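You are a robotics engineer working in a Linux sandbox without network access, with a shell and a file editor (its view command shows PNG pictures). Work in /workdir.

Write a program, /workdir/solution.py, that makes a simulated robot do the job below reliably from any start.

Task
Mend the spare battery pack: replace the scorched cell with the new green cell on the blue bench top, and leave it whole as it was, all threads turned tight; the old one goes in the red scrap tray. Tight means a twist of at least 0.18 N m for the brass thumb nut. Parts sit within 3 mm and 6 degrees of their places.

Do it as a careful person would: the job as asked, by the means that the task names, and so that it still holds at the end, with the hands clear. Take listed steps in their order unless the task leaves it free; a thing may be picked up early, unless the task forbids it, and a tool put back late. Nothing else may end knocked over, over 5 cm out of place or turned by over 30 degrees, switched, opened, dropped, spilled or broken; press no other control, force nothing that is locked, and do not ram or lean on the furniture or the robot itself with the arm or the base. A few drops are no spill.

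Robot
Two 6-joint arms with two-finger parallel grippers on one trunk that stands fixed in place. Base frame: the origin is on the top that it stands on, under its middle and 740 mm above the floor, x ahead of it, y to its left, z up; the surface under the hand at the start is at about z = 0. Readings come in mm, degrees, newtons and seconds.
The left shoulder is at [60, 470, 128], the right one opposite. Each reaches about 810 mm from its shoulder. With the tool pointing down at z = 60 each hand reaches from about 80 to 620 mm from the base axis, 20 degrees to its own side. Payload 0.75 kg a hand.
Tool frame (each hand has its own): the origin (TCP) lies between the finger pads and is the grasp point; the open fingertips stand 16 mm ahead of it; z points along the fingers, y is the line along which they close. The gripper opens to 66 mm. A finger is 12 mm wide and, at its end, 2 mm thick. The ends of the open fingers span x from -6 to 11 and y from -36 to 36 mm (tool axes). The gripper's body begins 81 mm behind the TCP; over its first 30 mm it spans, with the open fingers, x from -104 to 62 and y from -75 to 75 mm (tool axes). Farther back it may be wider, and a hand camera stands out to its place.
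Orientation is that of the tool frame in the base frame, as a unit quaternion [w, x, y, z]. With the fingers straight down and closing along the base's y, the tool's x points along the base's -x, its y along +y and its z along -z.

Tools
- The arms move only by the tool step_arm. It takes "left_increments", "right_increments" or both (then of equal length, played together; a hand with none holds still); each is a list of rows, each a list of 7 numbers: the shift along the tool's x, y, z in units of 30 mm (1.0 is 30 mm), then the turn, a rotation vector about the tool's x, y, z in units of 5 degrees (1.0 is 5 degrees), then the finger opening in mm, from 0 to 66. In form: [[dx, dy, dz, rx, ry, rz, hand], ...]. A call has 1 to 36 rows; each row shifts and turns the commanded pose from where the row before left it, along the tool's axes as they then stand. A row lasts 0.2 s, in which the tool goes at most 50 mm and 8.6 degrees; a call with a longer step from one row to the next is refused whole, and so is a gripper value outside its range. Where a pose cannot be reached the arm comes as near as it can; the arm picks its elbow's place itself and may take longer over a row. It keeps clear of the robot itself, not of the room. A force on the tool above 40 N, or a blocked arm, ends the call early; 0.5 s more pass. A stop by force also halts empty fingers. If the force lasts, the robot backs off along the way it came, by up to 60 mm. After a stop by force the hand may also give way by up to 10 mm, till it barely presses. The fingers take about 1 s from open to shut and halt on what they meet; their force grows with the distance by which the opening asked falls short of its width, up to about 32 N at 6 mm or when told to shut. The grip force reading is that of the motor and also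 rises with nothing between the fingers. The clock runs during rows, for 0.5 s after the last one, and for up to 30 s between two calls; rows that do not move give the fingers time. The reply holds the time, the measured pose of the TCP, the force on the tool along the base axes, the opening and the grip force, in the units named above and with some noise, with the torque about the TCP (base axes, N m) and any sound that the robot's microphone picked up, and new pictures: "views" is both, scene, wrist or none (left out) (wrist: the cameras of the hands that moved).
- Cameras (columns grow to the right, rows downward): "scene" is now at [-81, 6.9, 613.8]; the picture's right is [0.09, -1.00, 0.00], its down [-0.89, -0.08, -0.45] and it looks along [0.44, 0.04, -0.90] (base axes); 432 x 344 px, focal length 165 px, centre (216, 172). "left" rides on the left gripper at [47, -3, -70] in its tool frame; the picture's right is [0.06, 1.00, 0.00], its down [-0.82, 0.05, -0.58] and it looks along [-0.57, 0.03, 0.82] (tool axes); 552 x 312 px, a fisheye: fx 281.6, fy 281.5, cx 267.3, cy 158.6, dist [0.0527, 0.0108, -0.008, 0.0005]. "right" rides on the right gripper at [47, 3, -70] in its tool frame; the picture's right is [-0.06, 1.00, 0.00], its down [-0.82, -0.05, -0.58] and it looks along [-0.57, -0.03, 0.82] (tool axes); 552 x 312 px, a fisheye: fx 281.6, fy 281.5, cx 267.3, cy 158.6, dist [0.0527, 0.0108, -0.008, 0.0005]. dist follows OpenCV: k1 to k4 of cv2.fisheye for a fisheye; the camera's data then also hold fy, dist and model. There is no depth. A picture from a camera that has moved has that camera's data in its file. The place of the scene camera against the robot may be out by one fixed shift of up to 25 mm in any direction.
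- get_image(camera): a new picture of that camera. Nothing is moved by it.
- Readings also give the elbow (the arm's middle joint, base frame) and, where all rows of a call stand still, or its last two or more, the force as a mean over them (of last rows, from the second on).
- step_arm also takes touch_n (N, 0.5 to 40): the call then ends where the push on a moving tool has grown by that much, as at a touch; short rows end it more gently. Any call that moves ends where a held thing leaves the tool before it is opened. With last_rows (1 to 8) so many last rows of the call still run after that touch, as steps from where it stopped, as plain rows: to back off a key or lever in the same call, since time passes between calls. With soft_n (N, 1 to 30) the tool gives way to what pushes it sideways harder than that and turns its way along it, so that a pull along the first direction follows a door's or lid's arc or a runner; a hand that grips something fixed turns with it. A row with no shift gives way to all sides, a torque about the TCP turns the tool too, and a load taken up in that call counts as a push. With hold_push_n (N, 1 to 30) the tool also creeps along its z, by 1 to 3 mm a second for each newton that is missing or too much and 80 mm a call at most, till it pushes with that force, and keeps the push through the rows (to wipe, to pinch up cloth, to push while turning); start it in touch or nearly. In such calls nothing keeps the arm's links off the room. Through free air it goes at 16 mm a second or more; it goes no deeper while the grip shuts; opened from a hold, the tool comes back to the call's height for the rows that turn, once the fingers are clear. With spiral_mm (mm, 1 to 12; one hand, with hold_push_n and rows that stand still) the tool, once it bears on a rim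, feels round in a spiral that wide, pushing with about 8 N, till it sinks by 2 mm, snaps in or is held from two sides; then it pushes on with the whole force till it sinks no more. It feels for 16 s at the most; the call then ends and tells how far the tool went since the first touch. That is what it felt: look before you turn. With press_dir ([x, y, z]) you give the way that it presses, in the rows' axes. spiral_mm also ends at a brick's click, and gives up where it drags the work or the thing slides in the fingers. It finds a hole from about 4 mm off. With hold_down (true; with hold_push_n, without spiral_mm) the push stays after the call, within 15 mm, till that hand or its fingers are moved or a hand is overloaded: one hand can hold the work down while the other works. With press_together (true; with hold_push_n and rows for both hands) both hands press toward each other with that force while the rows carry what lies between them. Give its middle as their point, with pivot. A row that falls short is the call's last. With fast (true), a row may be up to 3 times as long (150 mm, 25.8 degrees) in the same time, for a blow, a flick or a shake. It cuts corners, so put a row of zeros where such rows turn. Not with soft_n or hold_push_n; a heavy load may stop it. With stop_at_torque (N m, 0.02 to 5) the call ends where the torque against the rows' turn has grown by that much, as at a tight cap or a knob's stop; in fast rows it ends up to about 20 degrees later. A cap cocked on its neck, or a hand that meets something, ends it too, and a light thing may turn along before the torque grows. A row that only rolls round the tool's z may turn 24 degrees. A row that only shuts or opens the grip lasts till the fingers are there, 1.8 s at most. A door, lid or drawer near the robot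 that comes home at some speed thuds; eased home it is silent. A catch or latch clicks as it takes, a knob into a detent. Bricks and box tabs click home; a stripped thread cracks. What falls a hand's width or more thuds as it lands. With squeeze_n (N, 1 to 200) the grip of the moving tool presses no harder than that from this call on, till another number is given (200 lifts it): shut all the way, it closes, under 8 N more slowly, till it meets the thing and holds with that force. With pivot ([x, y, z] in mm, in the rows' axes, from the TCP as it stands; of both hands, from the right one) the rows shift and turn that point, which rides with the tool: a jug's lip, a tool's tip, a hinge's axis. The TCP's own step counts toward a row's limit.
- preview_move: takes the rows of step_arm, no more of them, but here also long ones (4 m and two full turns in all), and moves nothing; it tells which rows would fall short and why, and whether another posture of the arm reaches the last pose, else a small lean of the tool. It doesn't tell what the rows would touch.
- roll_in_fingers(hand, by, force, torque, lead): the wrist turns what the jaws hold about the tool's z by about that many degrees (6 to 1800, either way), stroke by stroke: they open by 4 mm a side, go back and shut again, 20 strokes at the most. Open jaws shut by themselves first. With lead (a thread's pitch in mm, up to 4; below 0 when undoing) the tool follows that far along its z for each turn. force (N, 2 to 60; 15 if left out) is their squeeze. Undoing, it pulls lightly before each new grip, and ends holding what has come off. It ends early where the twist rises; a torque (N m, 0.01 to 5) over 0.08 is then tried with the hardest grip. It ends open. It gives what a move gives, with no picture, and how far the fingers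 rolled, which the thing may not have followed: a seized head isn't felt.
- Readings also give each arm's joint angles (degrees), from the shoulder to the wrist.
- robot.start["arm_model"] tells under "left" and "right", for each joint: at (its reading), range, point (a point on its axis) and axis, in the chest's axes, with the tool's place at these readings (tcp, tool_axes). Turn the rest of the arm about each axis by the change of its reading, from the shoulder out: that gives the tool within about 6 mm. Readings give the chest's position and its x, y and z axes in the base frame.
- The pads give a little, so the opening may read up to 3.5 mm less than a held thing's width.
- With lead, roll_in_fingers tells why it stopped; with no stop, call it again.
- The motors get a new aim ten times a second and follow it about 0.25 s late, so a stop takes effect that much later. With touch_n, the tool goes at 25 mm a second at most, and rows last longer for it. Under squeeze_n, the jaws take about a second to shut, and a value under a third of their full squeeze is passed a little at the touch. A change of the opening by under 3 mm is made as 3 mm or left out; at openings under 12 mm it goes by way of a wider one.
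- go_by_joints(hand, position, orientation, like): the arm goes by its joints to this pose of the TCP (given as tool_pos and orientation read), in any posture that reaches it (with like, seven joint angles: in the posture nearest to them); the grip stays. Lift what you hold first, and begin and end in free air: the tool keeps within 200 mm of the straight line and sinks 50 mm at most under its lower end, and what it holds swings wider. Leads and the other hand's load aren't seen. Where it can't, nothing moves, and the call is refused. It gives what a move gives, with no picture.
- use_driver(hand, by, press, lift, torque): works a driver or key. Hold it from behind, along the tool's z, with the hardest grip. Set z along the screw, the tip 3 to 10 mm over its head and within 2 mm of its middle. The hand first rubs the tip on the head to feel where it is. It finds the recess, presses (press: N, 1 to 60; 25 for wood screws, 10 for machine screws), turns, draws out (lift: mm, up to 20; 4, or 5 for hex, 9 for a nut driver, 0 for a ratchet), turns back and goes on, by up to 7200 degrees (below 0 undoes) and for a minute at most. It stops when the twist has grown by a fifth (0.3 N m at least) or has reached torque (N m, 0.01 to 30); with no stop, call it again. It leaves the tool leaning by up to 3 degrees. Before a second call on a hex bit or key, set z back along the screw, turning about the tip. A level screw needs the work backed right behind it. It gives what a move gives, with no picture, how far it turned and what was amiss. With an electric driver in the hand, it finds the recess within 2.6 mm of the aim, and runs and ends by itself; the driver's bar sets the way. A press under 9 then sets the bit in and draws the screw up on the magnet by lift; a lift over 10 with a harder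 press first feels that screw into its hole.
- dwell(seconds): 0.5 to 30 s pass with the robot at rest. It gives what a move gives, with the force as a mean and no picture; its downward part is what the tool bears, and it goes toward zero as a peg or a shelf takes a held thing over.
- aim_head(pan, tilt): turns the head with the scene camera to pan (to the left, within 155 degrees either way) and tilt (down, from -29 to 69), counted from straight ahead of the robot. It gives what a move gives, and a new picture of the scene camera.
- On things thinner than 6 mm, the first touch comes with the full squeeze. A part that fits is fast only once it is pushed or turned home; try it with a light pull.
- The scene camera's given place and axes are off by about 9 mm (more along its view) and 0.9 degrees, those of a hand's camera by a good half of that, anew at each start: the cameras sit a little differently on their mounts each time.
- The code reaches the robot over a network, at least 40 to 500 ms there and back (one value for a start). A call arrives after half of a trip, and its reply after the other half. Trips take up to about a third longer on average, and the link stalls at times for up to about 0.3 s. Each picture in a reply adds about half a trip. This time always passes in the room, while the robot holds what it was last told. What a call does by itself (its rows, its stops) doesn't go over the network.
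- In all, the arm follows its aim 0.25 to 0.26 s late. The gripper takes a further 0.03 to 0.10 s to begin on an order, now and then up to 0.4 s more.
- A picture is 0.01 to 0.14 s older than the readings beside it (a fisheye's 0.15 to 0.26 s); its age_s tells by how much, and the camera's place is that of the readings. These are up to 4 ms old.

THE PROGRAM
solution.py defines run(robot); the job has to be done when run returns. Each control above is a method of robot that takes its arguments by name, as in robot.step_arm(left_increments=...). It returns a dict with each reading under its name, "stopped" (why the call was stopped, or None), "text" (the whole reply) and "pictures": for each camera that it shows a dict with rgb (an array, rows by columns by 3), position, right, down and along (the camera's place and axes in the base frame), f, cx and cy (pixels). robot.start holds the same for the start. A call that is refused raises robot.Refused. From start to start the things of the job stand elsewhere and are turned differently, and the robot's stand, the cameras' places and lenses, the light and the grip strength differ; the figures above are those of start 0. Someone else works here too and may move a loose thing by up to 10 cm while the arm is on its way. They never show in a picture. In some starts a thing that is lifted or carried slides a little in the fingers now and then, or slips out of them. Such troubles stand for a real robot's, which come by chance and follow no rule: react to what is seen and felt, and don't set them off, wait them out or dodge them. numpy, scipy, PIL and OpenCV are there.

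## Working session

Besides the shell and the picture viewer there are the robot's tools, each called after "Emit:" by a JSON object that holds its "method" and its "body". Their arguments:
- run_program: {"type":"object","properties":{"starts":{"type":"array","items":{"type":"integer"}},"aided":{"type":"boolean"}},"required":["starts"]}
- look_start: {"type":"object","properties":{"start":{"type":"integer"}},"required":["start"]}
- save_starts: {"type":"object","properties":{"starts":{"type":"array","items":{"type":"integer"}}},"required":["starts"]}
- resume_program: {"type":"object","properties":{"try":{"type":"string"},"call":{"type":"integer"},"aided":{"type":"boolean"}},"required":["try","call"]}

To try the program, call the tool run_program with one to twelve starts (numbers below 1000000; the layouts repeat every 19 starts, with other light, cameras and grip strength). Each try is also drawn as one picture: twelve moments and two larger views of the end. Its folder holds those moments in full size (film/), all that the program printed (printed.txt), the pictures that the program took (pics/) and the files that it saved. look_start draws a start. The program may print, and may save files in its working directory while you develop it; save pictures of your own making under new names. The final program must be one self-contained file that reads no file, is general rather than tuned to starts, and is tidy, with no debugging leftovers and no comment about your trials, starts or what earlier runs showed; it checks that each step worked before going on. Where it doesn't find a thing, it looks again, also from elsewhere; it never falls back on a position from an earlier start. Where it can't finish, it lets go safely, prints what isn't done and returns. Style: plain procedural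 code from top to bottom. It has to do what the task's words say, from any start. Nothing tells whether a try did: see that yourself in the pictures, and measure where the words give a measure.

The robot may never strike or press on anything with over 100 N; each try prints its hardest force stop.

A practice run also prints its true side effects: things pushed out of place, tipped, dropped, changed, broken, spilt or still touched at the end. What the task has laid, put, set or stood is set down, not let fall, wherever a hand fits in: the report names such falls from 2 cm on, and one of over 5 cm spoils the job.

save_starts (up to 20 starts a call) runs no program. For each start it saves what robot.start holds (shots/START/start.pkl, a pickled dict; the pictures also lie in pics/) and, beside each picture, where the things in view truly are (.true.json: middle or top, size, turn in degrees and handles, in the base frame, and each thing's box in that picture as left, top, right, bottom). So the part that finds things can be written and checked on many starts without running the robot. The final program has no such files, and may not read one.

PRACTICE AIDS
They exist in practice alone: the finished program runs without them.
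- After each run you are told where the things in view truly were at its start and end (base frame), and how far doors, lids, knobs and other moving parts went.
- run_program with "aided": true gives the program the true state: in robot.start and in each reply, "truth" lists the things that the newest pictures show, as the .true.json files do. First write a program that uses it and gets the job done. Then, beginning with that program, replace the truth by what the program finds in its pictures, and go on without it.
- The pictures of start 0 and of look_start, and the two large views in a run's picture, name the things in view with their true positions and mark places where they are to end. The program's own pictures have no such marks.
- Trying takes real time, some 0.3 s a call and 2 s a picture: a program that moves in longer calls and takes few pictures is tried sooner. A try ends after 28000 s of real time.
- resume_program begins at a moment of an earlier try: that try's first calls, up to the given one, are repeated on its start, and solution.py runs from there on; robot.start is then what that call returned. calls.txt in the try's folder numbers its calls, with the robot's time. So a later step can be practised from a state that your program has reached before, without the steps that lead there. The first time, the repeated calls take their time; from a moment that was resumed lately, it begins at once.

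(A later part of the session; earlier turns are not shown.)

```bash
cd /workdir; sed -n 50,130p runs/034_start1000/log.txt | cut -c1-220; cat src/g_motion.py src/d_arm.py
```

```text
  [108] below [(69, array([ 83., 274., 129.]), np.float64(-0.01)), (75, array([ 80., 273., 129.]), np.float64(0.01)), (55, array([ 83., 254., 129.]), np.float64(-0.0)), (67, array([ 87., 255., 128.]), np.float64(-0.01)),
  [111] l nut [ 81.8 272.7 129.2] 8.3 d [-0.67  0.95  0.53  0.01  0.    0.92] 0.74/0.93/47 0.72/0.95/44 0.22/0.77/2
  [112] l settle 0 [-0.86 -0.18  0.31 -0.17  0.04 -0.18] F [-0.3, -0.4, 2.2]
  [113] l nut [ 82.1 271.5 128.6] 7.5 d [ 0.2  -1.03 -0.82  0.09  0.01 -0.75] 0.75/0.99/47 0.75/0.99/47 0.18/0.85/1
  [115] l settle glide [-0.01 -0.1   0.28 -0.19  0.05 -0.29] F [-0.4, 0.0, 2.6]
  [115] l settle 0 [-0.01 -0.1   0.28 -0.19  0.05 -0.29] F [-0.4, 0.0, 2.6]
  [117] l hold nut w 24.8 [-0.17  0.13  0.33 -0.03  0.04 -0.05] 0.75/0.97/57 0.73/0.97/54 0.72/0.97/54
  [119] l hold nut w 24.8 [-0.02 -0.03  0.05  0.    0.09 -0.19] 0.79/0.97/62
  [122] l hold nut w 24.8 [-0.03  0.18  0.03 -0.02  0.08  0.27] 0.79/0.89/61
  [126] l settle glide [ 0.37 -0.    0.19  0.05  0.   -0.25] F [0.0, -0.2, 2.1]
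  [137] below [(234, array([255., 311.,  10.]), np.float64(0.0)), (56, array([242., 297.,  12.]), np.float64(0.01)), (127, array([245., 294.,  11.]), np.float64(0.01)), (49, array([252., 296.,  14.]), np.float64(0.0)), (
  [141] l nut [255.7 311.5  12.1] -25.7 d [ 1.16  0.5   1.63  0.26 -0.13 -0.03] 0.54/0.99/23 0.54/0.99/23 0.00/1.00/0
  [142] l settle 1 [ 0.45 -0.42  1.   -0.25  0.01 -0.14] F [0.0, -1.6, 2.2]
  [143] l nut [256.3 311.4  12.6] -23.5 d [ 0.64 -0.34  0.73 -0.24  0.11  2.11] 0.53/0.89/22 0.51/0.99/20 0.00/1.00/0
  [145] l settle glide [ 0.49 -0.42  0.13 -0.1   0.14 -0.24] F [0.4, -1.8, 2.2]
  [145] l settle 0 [ 0.49 -0.42  0.13 -0.1   0.14 -0.24] F [0.4, -1.8, 2.2]
  [147] l hold nut w 24.4 [-5.16  0.45  7.8   0.21  1.88 -0.35] 0.79/1.00/52 0.79/1.00/51 0.79/1.00/51
  [149] l hold nut w 24.4 [ 0.09  0.09 -0.05  0.13  0.18 -0.25] 0.79/1.00/60
  [153] l hold nut w 24.4 [-0.04  0.    0.25  0.01  0.41 -0.01] 0.66/1.00/44 0.68/1.00/47 0.67/1.00/46
  [157] l settle glide [ 0.34 -0.33  0.35 -0.14 -0.02  0.15] F [-0.7, -0.6, 1.6]
  [168] below [(225, array([252., 320.,  -3.]), np.float64(1.0)), (73, array([256., 329.,  13.]), np.float64(-0.0)), (124, array([254., 321.,  15.]), np.float64(-1.0)), (229, array([253., 320.,  -3.]), np.float64(1.0)), 
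  [169] TRUTH [([257.0, 316.0, 8.0], 0), ([14.0, 109.0, 124.0], 0)] mine [253.39 320.39   4.85] [0. 0. 1.]
== 4 topple call 169 t 425.8 cpu 113
  [169] #### mode 3
  [173] l nut [252.5 320.5  -0.2] -24.8 d [-0.9   0.1   2.96 -0.05  0.06  0.  ] 0.93/1.00/59 0.93/1.00/59 0.00/1.00/0
  [174] l settle 0 [-0.61 -0.67 -0.15 -0.07  0.18 -0.38] F [-0.1, -0.1, 2.2]
  [175] l nut [252.2 320.3  -0.2] -24.8 d [ 0.07 -0.19  0.27 -0.03 -0.05  0.  ] 0.90/1.00/56 0.90/1.00/56 0.00/1.00/0
  [177] l settle glide [-0.27 -0.17  0.54 -0.06 -0.01 -0.23] F [1.7, -1.2, 2.9]
  [177] l settle 0 [-0.27 -0.17  0.54 -0.06 -0.01 -0.23] F [1.7, -1.2, 2.9]
  [179] l hold nut w 24.8 [-0.3   0.31  0.19  0.1   0.04  0.01] 0.97/0.99/62
  [181] l hold nut w 24.8 [-0.11  0.03  0.09  0.03 -0.06  0.  ] 0.96/0.98/62
  [185] l hold nut w 24.8 [-0.1   0.01  0.11 -0.01 -0.06  0.  ] 0.96/0.97/62
  [185] l settle 0 [-0.49  0.7  -0.42 -0.06 -0.15 -0.15] F [-0.3, 0.1, 2.2]
== 5 check call 187 t 457.9 cpu 115
  [195] below [(75, array([214., 183.,  -4.]), np.float64(1.0)), (53, array([206., 192.,   7.]), np.float64(0.0)), (72, array([204., 189.,   8.]), np.float64(0.01)), (73, array([201., 182.,   8.]), np.float64(-0.0)), (10
  [199] l nut [213.  184.4  16.2] -24.7 d [-1.3   1.31  1.37 -0.25 -0.24  0.  ] 0.86/1.00/70 0.86/1.00/70 0.00/1.00/0
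  [200] l settle 0 [ 0.06  0.06 -0.54 -0.02 -0.06 -0.11] F [0.9, -1.3, 1.0]
  [201] l nut [212.6 183.7  15.7] -24.8 d [-0.32 -0.33 -0.85  0.15 -0.07  0.  ] 0.78/1.00/60 0.78/1.00/60 0.00/0.98/0
  [203] l settle glide [ 0.35  0.35  0.5   0.06  0.17 -0.19] F [1.4, -1.6, 3.0]
  [203] l settle 0 [ 0.35  0.35  0.5   0.06  0.17 -0.19] F [1.4, -1.6, 3.0]
  [205] l hold nut w 24.4 [-0.21  0.23  0.21 -0.14 -0.11  0.01] 0.80/1.00/76
  [207] l hold nut w 24.4 [-0.2  -0.03  0.2  -0.07  0.08 -0.  ] 0.76/1.00/71
  [211] l hold nut w 24.4 [ 0.04 -0.01 -0.06  0.14 -0.12  0.  ] 0.70/0.99/62 0.73/0.98/65 0.72/0.99/65
  [215] l settle glide [-0.48  0.19  0.15 -0.09 -0.01 -0.23] F [0.8, -0.3, 2.1]
  [226] below [(188, array([247., 312.,  -4.]), np.float64(1.0)), (102, array([252., 322.,  10.]), np.float64(-0.0)), (69, array([237., 321.,   9.]), np.float64(-0.0)), (93, array([235., 311.,  10.]), np.float64(0.0)), (
  [230] l nut [248.8 312.6  12.9] -25.3 d [ 0.76 -1.22 -0.19  0.36  0.32 -0.  ] 0.81/1.00/57 0.81/1.00/57 0.00/1.00/0
  [231] l settle 1 [ 0.01 -0.68  0.91  0.1   0.04 -0.2 ] F [0.4, -0.9, 1.0]
  [232] l nut [248.4 312.9  12.8] -25.3 d [ 0.3  -0.2   1.29 -0.17 -0.23 -0.  ] 0.79/1.00/52 0.79/1.00/52 0.25/0.91/1
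  [234] l settle glide [ 0.09 -0.36  4.36  0.21 -0.25  0.02] F [-4.5, -1.6, 21.4]
  [237] l nut [248.9 312.5  12.9] -25.2 d [ 1.04 -0.99  1.7  -0.04 -0.08 -0.01] 0.83/1.00/58 0.83/1.00/58 0.00/0.77/0
  [238] l settle 1 [ 0.1  -0.67  0.49  0.05 -0.13 -0.29] F [0.6, -0.4, 2.7]
  [239] l nut [248.3 312.9  13.1] -25.2 d [ 0.07 -0.21  1.58 -0.27 -0.3  -0.  ] 0.80/1.00/55 0.80/1.00/55 0.00/0.76/0
  [241] l settle glide [-0.01 -0.41  3.9  -0.11 -0.03 -0.45] F [-2.3, -1.1, 16.7]
  [244] l nut [248.7 312.1  13.7] -25.2 d [ 0.97 -1.24  2.   -0.23  0.1  -0.  ] 0.76/1.00/52 0.76/1.00/52 0.00/0.81/0
  [245] l settle 1 [-0.1  -0.21  0.43 -0.11 -0.06 -0.13] F [-0.1, -1.7, 1.6]
  [246] l nut [248.5 312.8  12.8] -25.2 d [ 0.28  0.35  0.09 -0.12 -0.3  -0.  ] 0.80/1.00/54 0.80/1.00/54 0.00/0.77/0
  [248] l settle glide [ 0.35 -0.56  4.29  0.01 -0.1  -0.51] F [-3.1, -2.7, 19.4]
  [251] l nut [248.8 312.9  14. ] -25.1 d [ 0.83 -0.47  2.71 -0.04  0.03 -0.  ] 0.73/1.00/48 0.73/1.00/48 0.00/0.82/0
  [252] l settle 1 [ 0.23 -1.12  0.96 -0.15 -0.07 -0.08] F [1.2, -1.8, 1.7]
  [253] l nut [248.4 312.8  13. ] -25.1 d [ 0.13 -0.53 -0.07 -0.16 -0.38 -0.01] 0.82/1.00/58 0.82/1.00/58 0.22/0.89/0
  [255] l settle glide [ 0.38 -0.33  4.1   0.07 -0.05 -0.38] F [-3.3, -1.1, 19.8]
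  [258] l nut [248.4 312.4  13.5] -25.0 d [ 0.5  -0.85  1.98 -0.03  0.05 -0.  ] 0.78/1.00/53 0.78/1.00/53 0.00/0.85/0
  [259] l settle 1 [ 0.11 -0.88  1.01 -0.18 -0.02 -0.05] F [1.3, 0.0, 2.2]
  [260] l nut [248.3 312.8  13. ] -25.0 d [ 0.45  0.    0.64 -0.27 -0.28 -0.  ] 0.78/1.00/53 0.78/1.00/53 0.00/0.76/0
  [262] l settle glide [ 0.24 -0.51  4.    0.09 -0.14 -0.42] F [-3.5, -0.7, 20.6]
  [265] l nut [248.9 312.4  12.8] -25.0 d [ 1.18 -0.87  1.18  0.07  0.02 -0.01] 0.83/1.00/59 0.83/1.00/59 0.00/0.83/0
  [266] l settle 1 [-0.03 -0.69  1.06 -0.09 -0.19 -0.01] F [-0.2, -1.7, 2.9]
  [267] l nut [248.2 313.1  13. ] -24.9 d [-0.   -0.01  1.65 -0.34 -0.38  0.  ] 0.81/1.00/56 0.81/1.00/56 0.00/0.75/0
  [269] l settle glide [ 0.38 -0.56  4.26  0.11 -0.1  -0.37] F [-3.5, -1.7, 20.1]
  [270] ! AGAIN the hand does not get round the nut
  [274] l nut [246.6 313.1  15.9] -24.9 d [-1.08 -0.38  4.37 -0.05 -0.07 -0.  ] 0.85/1.00/69 0.85/1.00/69 0.00/1.00/0
  [275] l settle 0 [ 0.11 -0.27  0.34 -0.    0.09  0.18] F [0.7, 0.0, 3.0]
  [276] l nut [246.7 313.   15.6] -24.9 d [ 0.03 -0.02 -0.31 -0.04  0.12  0.  ] 0.79/1.00/60 0.79/1.00/60 0.00/1.00/0
  [278] l settle glide [-0.3   0.1   0.62  0.08  0.2  -0.04] F [0.7, -0.1, 2.4]
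  [278] l settle 0 [-0.3   0.1   0.62  0.08  0.2  -0.04] F [0.7, -0.1, 2.4]
  [280] l hold nut w 24.8 [-0.42  0.52  0.56  0.02 -0.17  0.02] 0.81/0.99/74
  [282] l hold nut w 24.8 [-0.19 -0.03  0.27 -0.03 -0.02 -0.  ] 0.80/0.98/74
  [286] l hold nut w 24.8 [-0.04  0.05 -0.12  0.32  0.22  0.  ] 0.75/0.96/69 0.75/0.96/70 0.75/0.96/70
  [290] l settle glide [ 0.14  0.27 -0.02 -0.1  -0.01  0.1 ] F [0.5, -0.3, 2.1]
  [301] below [(207, array([248., 312.,  -4.]), np.float64(1.0)), (91, array([253., 321.,  11.]), np.float64(0.01)), (97, array([238., 321.,  11.]), np.float64(-0.0)), (78, array([239., 306.,  11.]), np.float64(0.0)), (7
  [305] l nut [249.2 312.   13.4] -24.8 d [ 0.87 -1.05  0.22  0.    0.67 -0.  ] 0.80/1.00/56 0.80/1.00/56 0.00/1.00/0

# ------------------------------------------------------------------ moving

# How far each joint stays behind its aim, in degrees: by its friction, and for each 100 mm of the hand's lever.
FRICTION = np.array([0.11, 0.089, 0.203, 0.12, 0.26, 0.06])
LEVER_FRICTION = np.array([0, 0.146, 0.096, 0, 0, 0])
LEVER_SAG = np.array([0, 0.221, 0.157, 1.94, 0.535, 0])


class Trouble(Exception):
    """A step could not be done."""


def holds(arm, name):
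    return any(-4.5 < arm.width - width < 2.0 for width in GRIPS[name].widths)


def heed(arm, reply):
    """Take in a reply, and notice a stop or a lost load."""
    take_readings(arm, reply)
    if arm.stopped:
        arm.aim = arm.joints
    log_call(arm, reply)  #DEV
    if arm.load is not None and not holds(arm, arm.load.name):
        arm.lost, arm.load = arm.load, None
        arm.lost.pose = tool_now(arm) @ arm.hold
        raise Trouble(f"the {arm.lost.name} slipped out of the {arm.name} hand")
    return reply


def play(arm, rows, **options):
    rows = [[float(value) for value in row] for row in rows]
    return heed(arm, arm.robot.step_arm(**{arm.name + "_increments": rows}, **options))


def still(arm, count=1):
    return [[0, 0, 0, 0, 0, 0, arm.opening]] * count


def roll_rows(arm, angle):
    count = int(abs(angle) / 23.5) + 1
    return [[0, 0, 0, 0, 0, angle / count / 5, arm.opening]] * count


def set_opening(arm, opening, **options):
    if opening != arm.opening or options:
        arm.opening = opening
        play(arm, still(arm), **options)


def look(arm):
    return new_picture(arm, play(arm, still(arm), views="wrist")["pictures"][arm.name])


def reach_for(arm, goal):
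    joints = joints_for(arm, goal)
    if joints is None:
        raise Trouble(f"the {arm.name} arm cannot reach {np.round(goal[:3, 3])}")
    return joints


def lead_for(arm, wanted):
    """How far beyond some joint angles to aim so that the joints come to rest on them."""
    tool, slopes = chain(arm, wanted)
    lever = (np.degrees(slopes[:3].T) + np.cross(slopes[3:].T, -160 * tool[:3, 2]))[:, 2] / 100
    sense = np.clip((wanted - arm.joints) / 0.1, -1, 1)
    return LEVER_SAG * lever + (FRICTION + LEVER_FRICTION * abs(lever)) * sense + arm.trim


def hop(arm, wanted):
    """A short move by the joints, which repeats more exactly than rows do."""
    aim = wanted + lead_for(arm, wanted)
    goal = forward(arm, aim)
    x, y, z, w = Rotation.from_matrix(goal[:3, :3]).as_quat().tolist()
    try:
        reply = arm.robot.go_by_joints(hand=arm.name, position=goal[:3, 3].tolist(), orientation=[w, x, y, z],
                                       like=np.insert(aim, 2, 0).tolist())
    except arm.robot.Refused:
        log_note('REFUSED hop')  #DEV
        follow(arm, arm.aim, aim, 8.0)
    else:
        arm.aim = aim
        heed(arm, reply)


def path_poses(arm, start, end, count):
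    """Poses on a line between two postures, bent round the trunk and the shoulder, rolling evenly."""
    first, last = forward(arm, start)[:3, 3], forward(arm, end)[:3, 3]
    poses = []
    for part in np.linspace(0, 1, count + 1):
        point = first + part * (last - first)
        for centre, room in ((np.zeros(2), 165), (arm.shoulder[:2], 240)):
            room = min(room, norm(first[:2] - centre), norm(last[:2] - centre))
            point[:2] = centre + (point[:2] - centre) * max(1, room / norm(point[:2] - centre))
        between = forward(arm, start + part * (end - start))
        swing = rotation((0, 0, bearing(arm, point) - bearing(arm, between[:3, 3])))
        poses.append(pose(point, swing @ between[:3, :3]))
    return poses


def follow(arm, start, end, pace):
    """Lead the aim to one posture and on to another, by pace mm a row at most."""
    count, steps = 1, None
    while steps is None or norm(steps[1:, :3], axis=1).max() > pace or norm(steps[1:, 3:], axis=1).max() > 8:
        poses = [forward(arm, arm.aim), *path_poses(arm, start, end, count)]
        steps = np.array([difference(a, b) for a, b in zip(poses, poses[1:])])
        count += 1 + count // 8
    rows = [[*step[:3] / 30, *step[3:] / 5, arm.opening] for step in steps]
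    arm.aim = end
    for first in range(0, len(rows), 36):
        play(arm, rows[first:first + 36])
        if arm.stopped:
            break


def travel(arm, goal, pace=30.0):
    """Go straight to a pose, and gently with a load."""
    wanted, arm.trim = reach_for(arm, goal), np.zeros(6)
    for _ in range(2):
        lead = lead_for(arm, wanted)
        follow(arm, arm.joints + lead, wanted + lead, pace if arm.load is None else min(pace, 12.0))
        if abs(wanted - arm.joints).max() < 3:
            return
        arm.aim = arm.joints
        if "force" in (arm.stopped or ""):
            break
    raise Trouble(f"the {arm.name} arm is held up on its way")


def shift(arm, offset, pace=15.0):
    travel(arm, flat(*offset) @ tool_now(arm), pace)


def miss_of(arm, goal, points):
    """How far the farthest of some points that ride with the tool is from its place, across the upright."""
    offsets = placed(tool_now(arm), points) - placed(goal, points)
    return max(norm(offsets[:, :2], axis=1).max(), abs(offsets[:, 2]).max() / 2)


def settle(arm, goal, tolerance, points=((0, 0, 0),)):
    """Bring the tool exactly onto a pose in free air."""
    wanted = reach_for(arm, goal)
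    if abs(wanted - arm.joints).max() > 8:
        travel(arm, goal, 10.0)
    for attempt in range(8):
        if miss_of(arm, goal, points) < tolerance * (1 + 0.1 * attempt):
            break
        hop(arm, wanted)
        arm.trim = np.clip(arm.trim + 0.3 * np.clip(wanted - arm.joints, -0.5, 0.5), -0.4, 0.4)
    log_settle(arm, goal, points, attempt)  #DEV


def glide(arm, goal, step=18.0):
    """Go to a pose in short hops till something is in the way; returns how far the tool stays short."""
    way = goal[:3, 3] - tool_now(arm)[:3, 3]
    direction, count = way / (norm(way) + 1e-9), int(norm(way) / step) + 1
    for left in np.linspace(1, 0, count + 1)[1:]:
        waypoint = flat(*(-left * way)) @ goal
        hop(arm, reach_for(arm, waypoint))
        if gap(tool_now(arm), waypoint)[:3] @ direction > 3.0 or arm.stopped:
            break
    log_settle(arm, goal, ((0, 0, 0),), 'glide')  #DEV
    return gap(tool_now(arm), goal)[:3] @ direction

# ------------------------------------------------------------------ the arms
# An arm's errors are twelve numbers: six for the joints' readings and six for the camera's mount.

JOINTS = [0, 1, 3, 4, 5, 6]
JOINT_DOUBT = (1.0, 0.8, 0.8, 2.5, 2.5, 4.0)
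MOUNT_DOUBT = (4.0, 4.0, 6.0, 0.35, 0.35, 0.35)


def new_arm(robot, name):
    start = robot.start
    model, lens = start["arm_model"][name], start["pictures"][name]
    chest = np.array(start["chest position"])
    axes = np.array(model["axis"])[JOINTS]
    arm = Record(robot=robot, name=name, axes=axes / norm(axes, axis=1, keepdims=True),
                 points=np.array(model["point"])[JOINTS] + chest,
                 home=np.array(model["at"])[JOINTS], limits=np.array(model["range"])[JOINTS],
                 home_tool=pose(model["tcp"] + chest, squared(model["tool_axes"]).T),
                 errors=np.zeros(12), doubt=np.diag(np.r_[JOINT_DOUBT, MOUNT_DOUBT, np.ones(6)] ** 2),
                 balance=first_balance(lens["rgb"]), sightings=0, trim=np.zeros(6), opening=66.0,
                 load=None, hold=None, lost=None)
    arm.shoulder, arm.spin = arm.points[1], np.sign(arm.axes[5] @ arm.home_tool[:3, 2])
    take_readings(arm, start)
    arm.aim, arm.last_view = arm.joints, arm.joints
    camera = pose(lens["position"], squared([lens["right"], lens["down"], lens["along"]]).T)
    arm.mount = inv(forward(arm, arm.joints)) @ camera
    return arm


def chain(arm, joints):
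    """The tool's pose, and how it shifts and turns for a degree of each joint."""
    moved, axes, points = np.eye(4), [], []
    for axis, point, angle in zip(arm.axes, arm.points, joints - arm.home):
        axes.append(moved[:3, :3] @ axis)
        points.append(placed(moved, point))
        turn = rotation(axis * angle)
        moved = moved @ pose(point - turn @ point, turn)
    tool = moved @ arm.home_tool
    return tool, np.c_[np.radians(np.cross(axes, tool[:3, 3] - points)), axes].T


def forward(arm, joints):
    return chain(arm, joints)[0]


def gap(base, other):
    """The shift and turn from one pose to another, along the base frame's axes."""
    return np.r_[other[:3, 3] - base[:3, 3], rotation_vector(other[:3, :3] @ base[:3, :3].T)]


def take_readings(arm, reply):
    """Blend the rounded joint angles with the tool's pose into finer angles."""
    w, x, y, z = reply[arm.name + "_orientation"]
    read = pose(reply[arm.name + "_tool_pos"], Rotation.from_quat([x, y, z, w]).as_matrix())
    joints = np.array(reply[arm.name + "_joint angles"])[JOINTS]
    tool, slopes = chain(arm, joints)
    weights = 1 / np.repeat([0.08, 0.05, 0.035], [3, 3, 6])
    arm.joints = joints + np.linalg.lstsq(np.vstack([slopes, np.eye(6)]) * weights[:, None],
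                                          np.r_[gap(tool, read), np.zeros(6)] * weights, rcond=None)[0]
    arm.width = reply[arm.name + "_gripper_width"]
    arm.twist = np.dot(reply[arm.name + "_torque"], tool[:3, 2])
    arm.stopped = reply.get("stopped")


def tool_now(arm):
    return forward(arm, arm.joints + arm.errors[:6])


def mount_of(arm, errors=None):
    return nudged(arm.mount, (arm.errors if errors is None else errors)[6:12])


def camera_of(arm, picture, errors=None):
    errors = arm.errors if errors is None else errors
    return forward(arm, picture.joints + errors[:6]) @ mount_of(arm, errors)


def joints_for(arm, goal):
    """The joint readings at which the tool truly has this pose, with the elbow up; None out of reach."""
    joints = np.array([bearing(arm, goal[:3, 3]) * arm.axes[0, 2], 0, 80, 0, 95, 0.0])
    turn = forward(arm, joints)[:3, :3].T @ goal[:3, :3]
    joints[5] = arm.spin * np.degrees(np.arctan2(turn[1, 0] - turn[0, 1], turn[0, 0] + turn[1, 1]))
    weights = np.repeat([1.0, 3.0], 3)
    for _ in range(40):
        tool, slopes = chain(arm, joints)
        miss, slopes = gap(tool, goal) * weights, slopes * weights[:, None]
        if norm(miss) < 0.01:
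            return wrapped(joints - arm.errors[:6])
        step = np.linalg.solve(slopes.T @ slopes + 0.003 * np.eye(6), slopes.T @ miss)
        joints = joints + step * min(1, 20 / abs(step).max())
    return None


def bearing(arm, point):
    return np.degrees(np.arctan2(point[1] - arm.shoulder[1], point[0] - arm.shoulder[0]))


def radius_of(arm, point):
    return norm(np.asarray(point)[..., :2] - arm.shoulder[:2], axis=-1)


def strain_of(arm, goal):
    """0 for a comfortable pose, more for one near full stretch or a joint's end."""
    joints = joints_for(arm, goal)
    if joints is None:
        return 1000.0
    stretch = norm(placed(goal, (0, 0, -200)) - arm.shoulder)
    beyond = np.maximum(arm.limits[:, 0] + 8 - joints, joints - arm.limits[:, 1] + 8)
    return max(stretch - 565, 0) + 10 * np.maximum(beyond, 0).sum()
```

```bash
cd /workdir; cat src/h_survey.py; cat dev/sf.py; cat dev/truth.py
```

```text
# ------------------------------------------------------------------ getting to know the bench

SAFE_HEIGHT = 155.0
GRID_STEP = 5.0
GRID = np.mgrid[-350:650:GRID_STEP, -1000:1000:GRID_STEP].transpose(1, 2, 0)
LOOKOUTS = ((285, 350, 0), (250, 250, -95), (210, 290, 180))
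MORE_LOOKOUTS = ((230, 120, -90), (280, 420, 70), (150, 220, -150), (300, 200, -30))


def lookout(arm, x, y, yaw):
    side = np.sign(arm.shoulder[1])
    return tool_pose((x, side * y, 305), side * yaw)


def go_home(arm):
    move_over(arm, lookout(arm, 290, 440, 0))


def move_over(arm, goal):
    """Go to a pose; for more than a short way, pass over everything that stands on the bench."""
    here = tool_now(arm)
    height = SAFE_HEIGHT + max(0 if arm.load is None else here[2, 3] - (here @ arm.hold)[2, 3], 16)
    if norm(gap(here, goal)[:2]) > 25 or norm(gap(here, goal)[3:]) > 20:
        if here[2, 3] < height - 3:
            shift(arm, (0, 0, height - here[2, 3]), 20.0)
        if goal[2, 3] < height - 3:
            travel(arm, raised(goal, height - goal[2, 3]))
    travel(arm, goal, 15.0 if goal[2, 3] < height else 30.0)


def use(job, arm):
    """Get the other arm out of the way."""
    other = job.right if arm is job.left else job.left
    if radius_of(other, tool_now(other)[:3, 3]) > 260 or tool_now(other)[2, 3] < 280:
        go_home(other)
    return arm


def viewpoint(arm, target, roll, offset, height):
    """A pose near a point from which the camera sees it just ahead of the fingertips."""
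    swing = bearing(arm, target)
    spot = placed(flat(*target[:2], 0, swing), (*offset, 0))[:2] - arm.shoulder[:2]
    spot = arm.shoulder[:2] + spot * np.clip(norm(spot), 260, 440) / norm(spot)
    tool = tool_pose((*spot * max(1, 170 / norm(spot)), height), swing + roll)
    sight = tool[:3, :3] @ rotation((0, -24, 0))[:, 2]
    toward = target - placed(tool, arm.mount[:3, 3])
    axis = np.cross(sight, toward / norm(toward))
    return pose(tool[:3, 3], rotation(np.degrees(axis)) @ tool[:3, :3])


def seek(arm, thing, around=None):
    """Look for a thing from above its last place, then all over the arm's side; a second view must agree."""
    around = thing.pose if around is None else around
    views = [viewpoint(arm, around[:3, 3], roll, (-30, 0), 270) for roll in (0, 70)]
    for view in views + [lookout(arm, *spot) for spot in LOOKOUTS + MORE_LOOKOUTS]:
        if strain_of(arm, view) > 15:
            continue
        move_over(arm, view)
        picture = look_past_load(arm)
        if locate(arm, picture, thing, 120, around) or locate(arm, picture, thing, 420, around):
            move_over(arm, viewpoint(arm, thing.pose[:3, 3], -30, (-30, 20), 240))
            if locate(arm, look_past_load(arm), thing, 40):
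                return
    raise Trouble(f"the {thing.name} cannot be found")


def survey(job, arm):
    """Calibrate the arm on its own fingers and on the pack, and map the bench.

    job.free is where its top shows; job.leeway is how far it is to its edge or to something bulky.
    """
    set_opening(arm, 66.0)
    pictures, pack = [], job.pack
    for number, spot in enumerate(LOOKOUTS + MORE_LOOKOUTS, 1):
        travel(arm, lookout(arm, *spot), 45.0)
        pictures.append(look(arm))
        if number >= len(LOOKOUTS) and calibrate_mount(arm, pictures):
            break
    else:
        raise Trouble(f"the {arm.name} camera does not show its fingers")
    middle = flat(190, 130)
    if pack.pose is None and not any(locate(arm, picture, pack, 320, middle) for picture in pictures):
        seek(arm, pack, middle)
    for roll, offset, height in ((-20, (-70, 0), 285), (-100, (-10, -70), 250), (-35, (-120, -90), 230),
                                 (35, (-120, 90), 275), (100, (0, 60), 245), (40, (-20, 0), 220)):
        view = viewpoint(arm, placed(pack.pose, (0, 0, 90)), roll, offset, height)
        if strain_of(arm, view) < 15:
            travel(arm, view, 45.0)
            pictures.append(look(arm))
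            locate(arm, pictures[-1], pack)
    while arm.sightings < 4:
        seek(arm, pack)
    for picture in pictures:
        points = placed(inv(camera_of(arm, picture)), np.dstack([GRID, np.zeros(GRID.shape[:2])]))
        job.free |= (colour_votes(picture, "blue", project(picture, points)) > 0.9) & (norm(points, axis=2) < 700)
    open_air = cv2.morphologyEx(job.free.astype(np.uint8), cv2.MORPH_CLOSE, np.ones((35, 35)), borderValue=0)
    job.leeway = cv2.distanceTransform(open_air, cv2.DIST_L2, 5) * GRID_STEP


def grid_cells(points):
    cells = np.rint((points[..., :2] - GRID[0, 0]) / GRID_STEP).astype(int)
    return np.clip(cells, 0, np.array(GRID.shape[:2]) - 1)


def map_values(area, points):
    return area[tuple(grid_cells(points).T)]


def footprint(shape, place):
    plan, _ = outline(shape[0], 28)
    corners = np.vstack([np.c_[plan, np.full(len(plan), z)] for z in (shape[0].bottom, shape[0].top)])
    return np.unique(placed(place, corners)[:, :2].round(), axis=0)


def room_map(job, standing):
    """For each cell of the bench map, the distance to its edge or to one of these (thing, pose) pairs."""
    free = np.pad(job.free[1:-1, 1:-1], 1).astype(np.uint8)
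    for thing, place in standing:
        corners = grid_cells(footprint(thing.shape, place))
        cv2.fillConvexPoly(free, cv2.convexHull(corners[:, ::-1].astype(np.int32)), 0)
    return cv2.distanceTransform(free, cv2.DIST_L2, 5) * GRID_STEP


def best_spot(job, arm, thing, standing, pull):
    """A score and the best pose on the bench for a thing and the gripper over it, drawn a little one way."""
    hold = arm.hold if thing is arm.load else inv(top_grip(thing.name, 0, 10))
    rest = min(rests_of(thing), key=lambda rest: (rest @ inv(hold))[2, 2])
    grip, foot = rest @ inv(hold), footprint(thing.shape, rest)
    body = placed(grip, GRIPPER_BODY[::2])[:, :2]
    body *= 0.6 if thing.name == "hood" else 0.9
    tall = [(other, place) for other, place in standing
            if max(b.top for b in other.shape) > grip[2, 3] + 50 and (thing.name, other.name) != ("nut", "hood")]
    room, headroom = room_map(job, standing), room_map(job, tall)
    spots = GRID[::2, ::2][room[::2, ::2] > 35]
    from_trunk = norm(spots - np.clip(spots, (-200, 0), (0, 0)), axis=1)
    spots = spots[(abs(radius_of(arm, spots) - 330) < 125) & (from_trunk > 195)
                  & (spots[:, 1] * np.sign(arm.shoulder[1]) > 90)]
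    bearings, awkward = bearing(arm, spots.T), 0.04 * abs(radius_of(arm, spots) - 320)
    best = (-np.inf, -np.inf, None)
    for yaw in range(0, 360, 15) if len(spots) and grip[2, 2] < -0.6 else ():
        turned = flat(0, 0, 0, yaw)
        clear, above, from_edge = (map_values(area, spots[:, None] + points @ turned[:2, :2].T).min(0)
                                   for area, points in ((room, foot), (headroom, body), (job.leeway, foot)))
        roll = abs(wrapped(heading(turned @ grip) + 180 - bearings))
        score = (np.minimum(clear, 45) + np.minimum(above, 25) - 0.2 * np.maximum(100 - from_edge, 0)
                 - awkward - 0.04 * roll)
        score[(clear < 24) | (above < 8) | (roll > 150)] = -np.inf
        k = (score + spots @ pull).argmax()
        if score[k] + spots[k] @ pull > best[0]:
            best = (score[k] + spots[k] @ pull, score[k], flat(*spots[k], 0, yaw) @ rest)
    return best[1:]


def free_spot(job, arm):
    """A pose on the bench for the held thing that leaves room for the parts still to come off."""
    things = [thing for thing in [*job.parts.values(), *job.nuts] if thing is not arm.load]
    waiting = [part for part in job.parts.values() if part.spot is not None and arm is job.left]
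    queue = sorted([arm.load, *waiting], key=lambda thing: -thing.shape[0].half.prod())
    best, best_score, chance = None, -np.inf, np.random.default_rng(0)
    for attempt in range(40):
        standing = [(thing, thing.pose) for thing in [job.pack, *things] if thing.spot is None]
        worst = np.inf
        for thing in queue:
            score, place = best_spot(job, arm, thing, standing, chance.normal(0, 0.1, 2) * (attempt > 0))
            worst = min(worst, score)
            if worst <= best_score:
                break
            standing.append((thing, place))
        else:
            best, best_score = next(place for thing, place in standing if thing is arm.load), worst
        if best_score > 58:
            break
    if best is None:
        raise Trouble(f"the bench has no room for the {arm.load.name}")
    log_note('spot', arm.load.name, best[:2, 3], heading(best), best_score, attempt)  #DEV
    return best
import sys; exec(open('/workdir/dev/core.py').read())
import argparse
p=argparse.ArgumentParser(); p.add_argument('run'); p.add_argument('calls',nargs='+',type=int); p.add_argument('-c',type=int,default=2); p.add_argument('-s',type=float,default=1.5); p.add_argument('-p',action='store_true')
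a=p.parse_args(); os.path.exists('/workdir/dev/a.png') and os.remove('/workdir/dev/a.png'); show_fits(a.run,a.calls,a.c,a.s,a.p)
import pickle,sys
# python3 dev/truth.py RUN c0 c1 [name parts]
P=pickle.load(open(f'/workdir/runs/{sys.argv[1]}/pics.pkl','rb')); last=set()
for p in P:
    now=set()
    for t in p['truth'] or []:
        if not sys.argv[4:] or any(k in t['name'] for k in sys.argv[4:]): now.add(f"{t['name']} {t.get('centre')} yaw {t.get('yaw')} tilt {t.get('tilt')}")
    if int(sys.argv[2])<=p['call']<=int(sys.argv[3]) and now-last: print(p['call'],' | '.join(sorted(now-last)))
    last|=now
```

```bash
cd /workdir; python3 dev/sf.py 034_start1000 141 143 147 149 230 232 -c 2 -s 1.5; python3 dev/truth.py 034_start1000 100 240 nut
```

```text
100 brass thumb nut [86.0, 261.0, 129.0] yaw -173.0 tilt 90
117 brass thumb nut [87.0, 261.0, 129.0] yaw -173.0 tilt 90
119 brass thumb nut [87.0, 262.0, 159.0] yaw -173.0 tilt 90
122 brass thumb nut [249.0, 302.0, 45.0] yaw 154.0 tilt 89
133 brass thumb nut [255.0, 300.0, 13.0] yaw 154.0 tilt 90
147 brass thumb nut [258.0, 299.0, 13.0] yaw 156.0 tilt 90
149 brass thumb nut [258.0, 298.0, 42.0] yaw 156.0 tilt 90
153 brass thumb nut [257.0, 316.0, 41.0] yaw 114.0 tilt 2
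164 brass thumb nut [257.0, 316.0, 8.0] yaw 114.0 tilt 0
181 brass thumb nut [257.0, 316.0, 39.0] yaw 114.0 tilt 0
185 brass thumb nut [92.0, 231.0, 156.0] yaw 114.0 tilt 0
191 brass thumb nut [216.0, 179.0, 8.0] yaw 33.0 tilt 180
205 brass thumb nut [217.0, 179.0, 8.0] yaw 34.0 tilt 180
207 brass thumb nut [216.0, 179.0, 37.0] yaw 34.0 tilt 180
211 brass thumb nut [252.0, 309.0, 39.0] yaw 19.0 tilt 180
222 brass thumb nut [252.0, 309.0, 8.0] yaw 19.0 tilt 180
```

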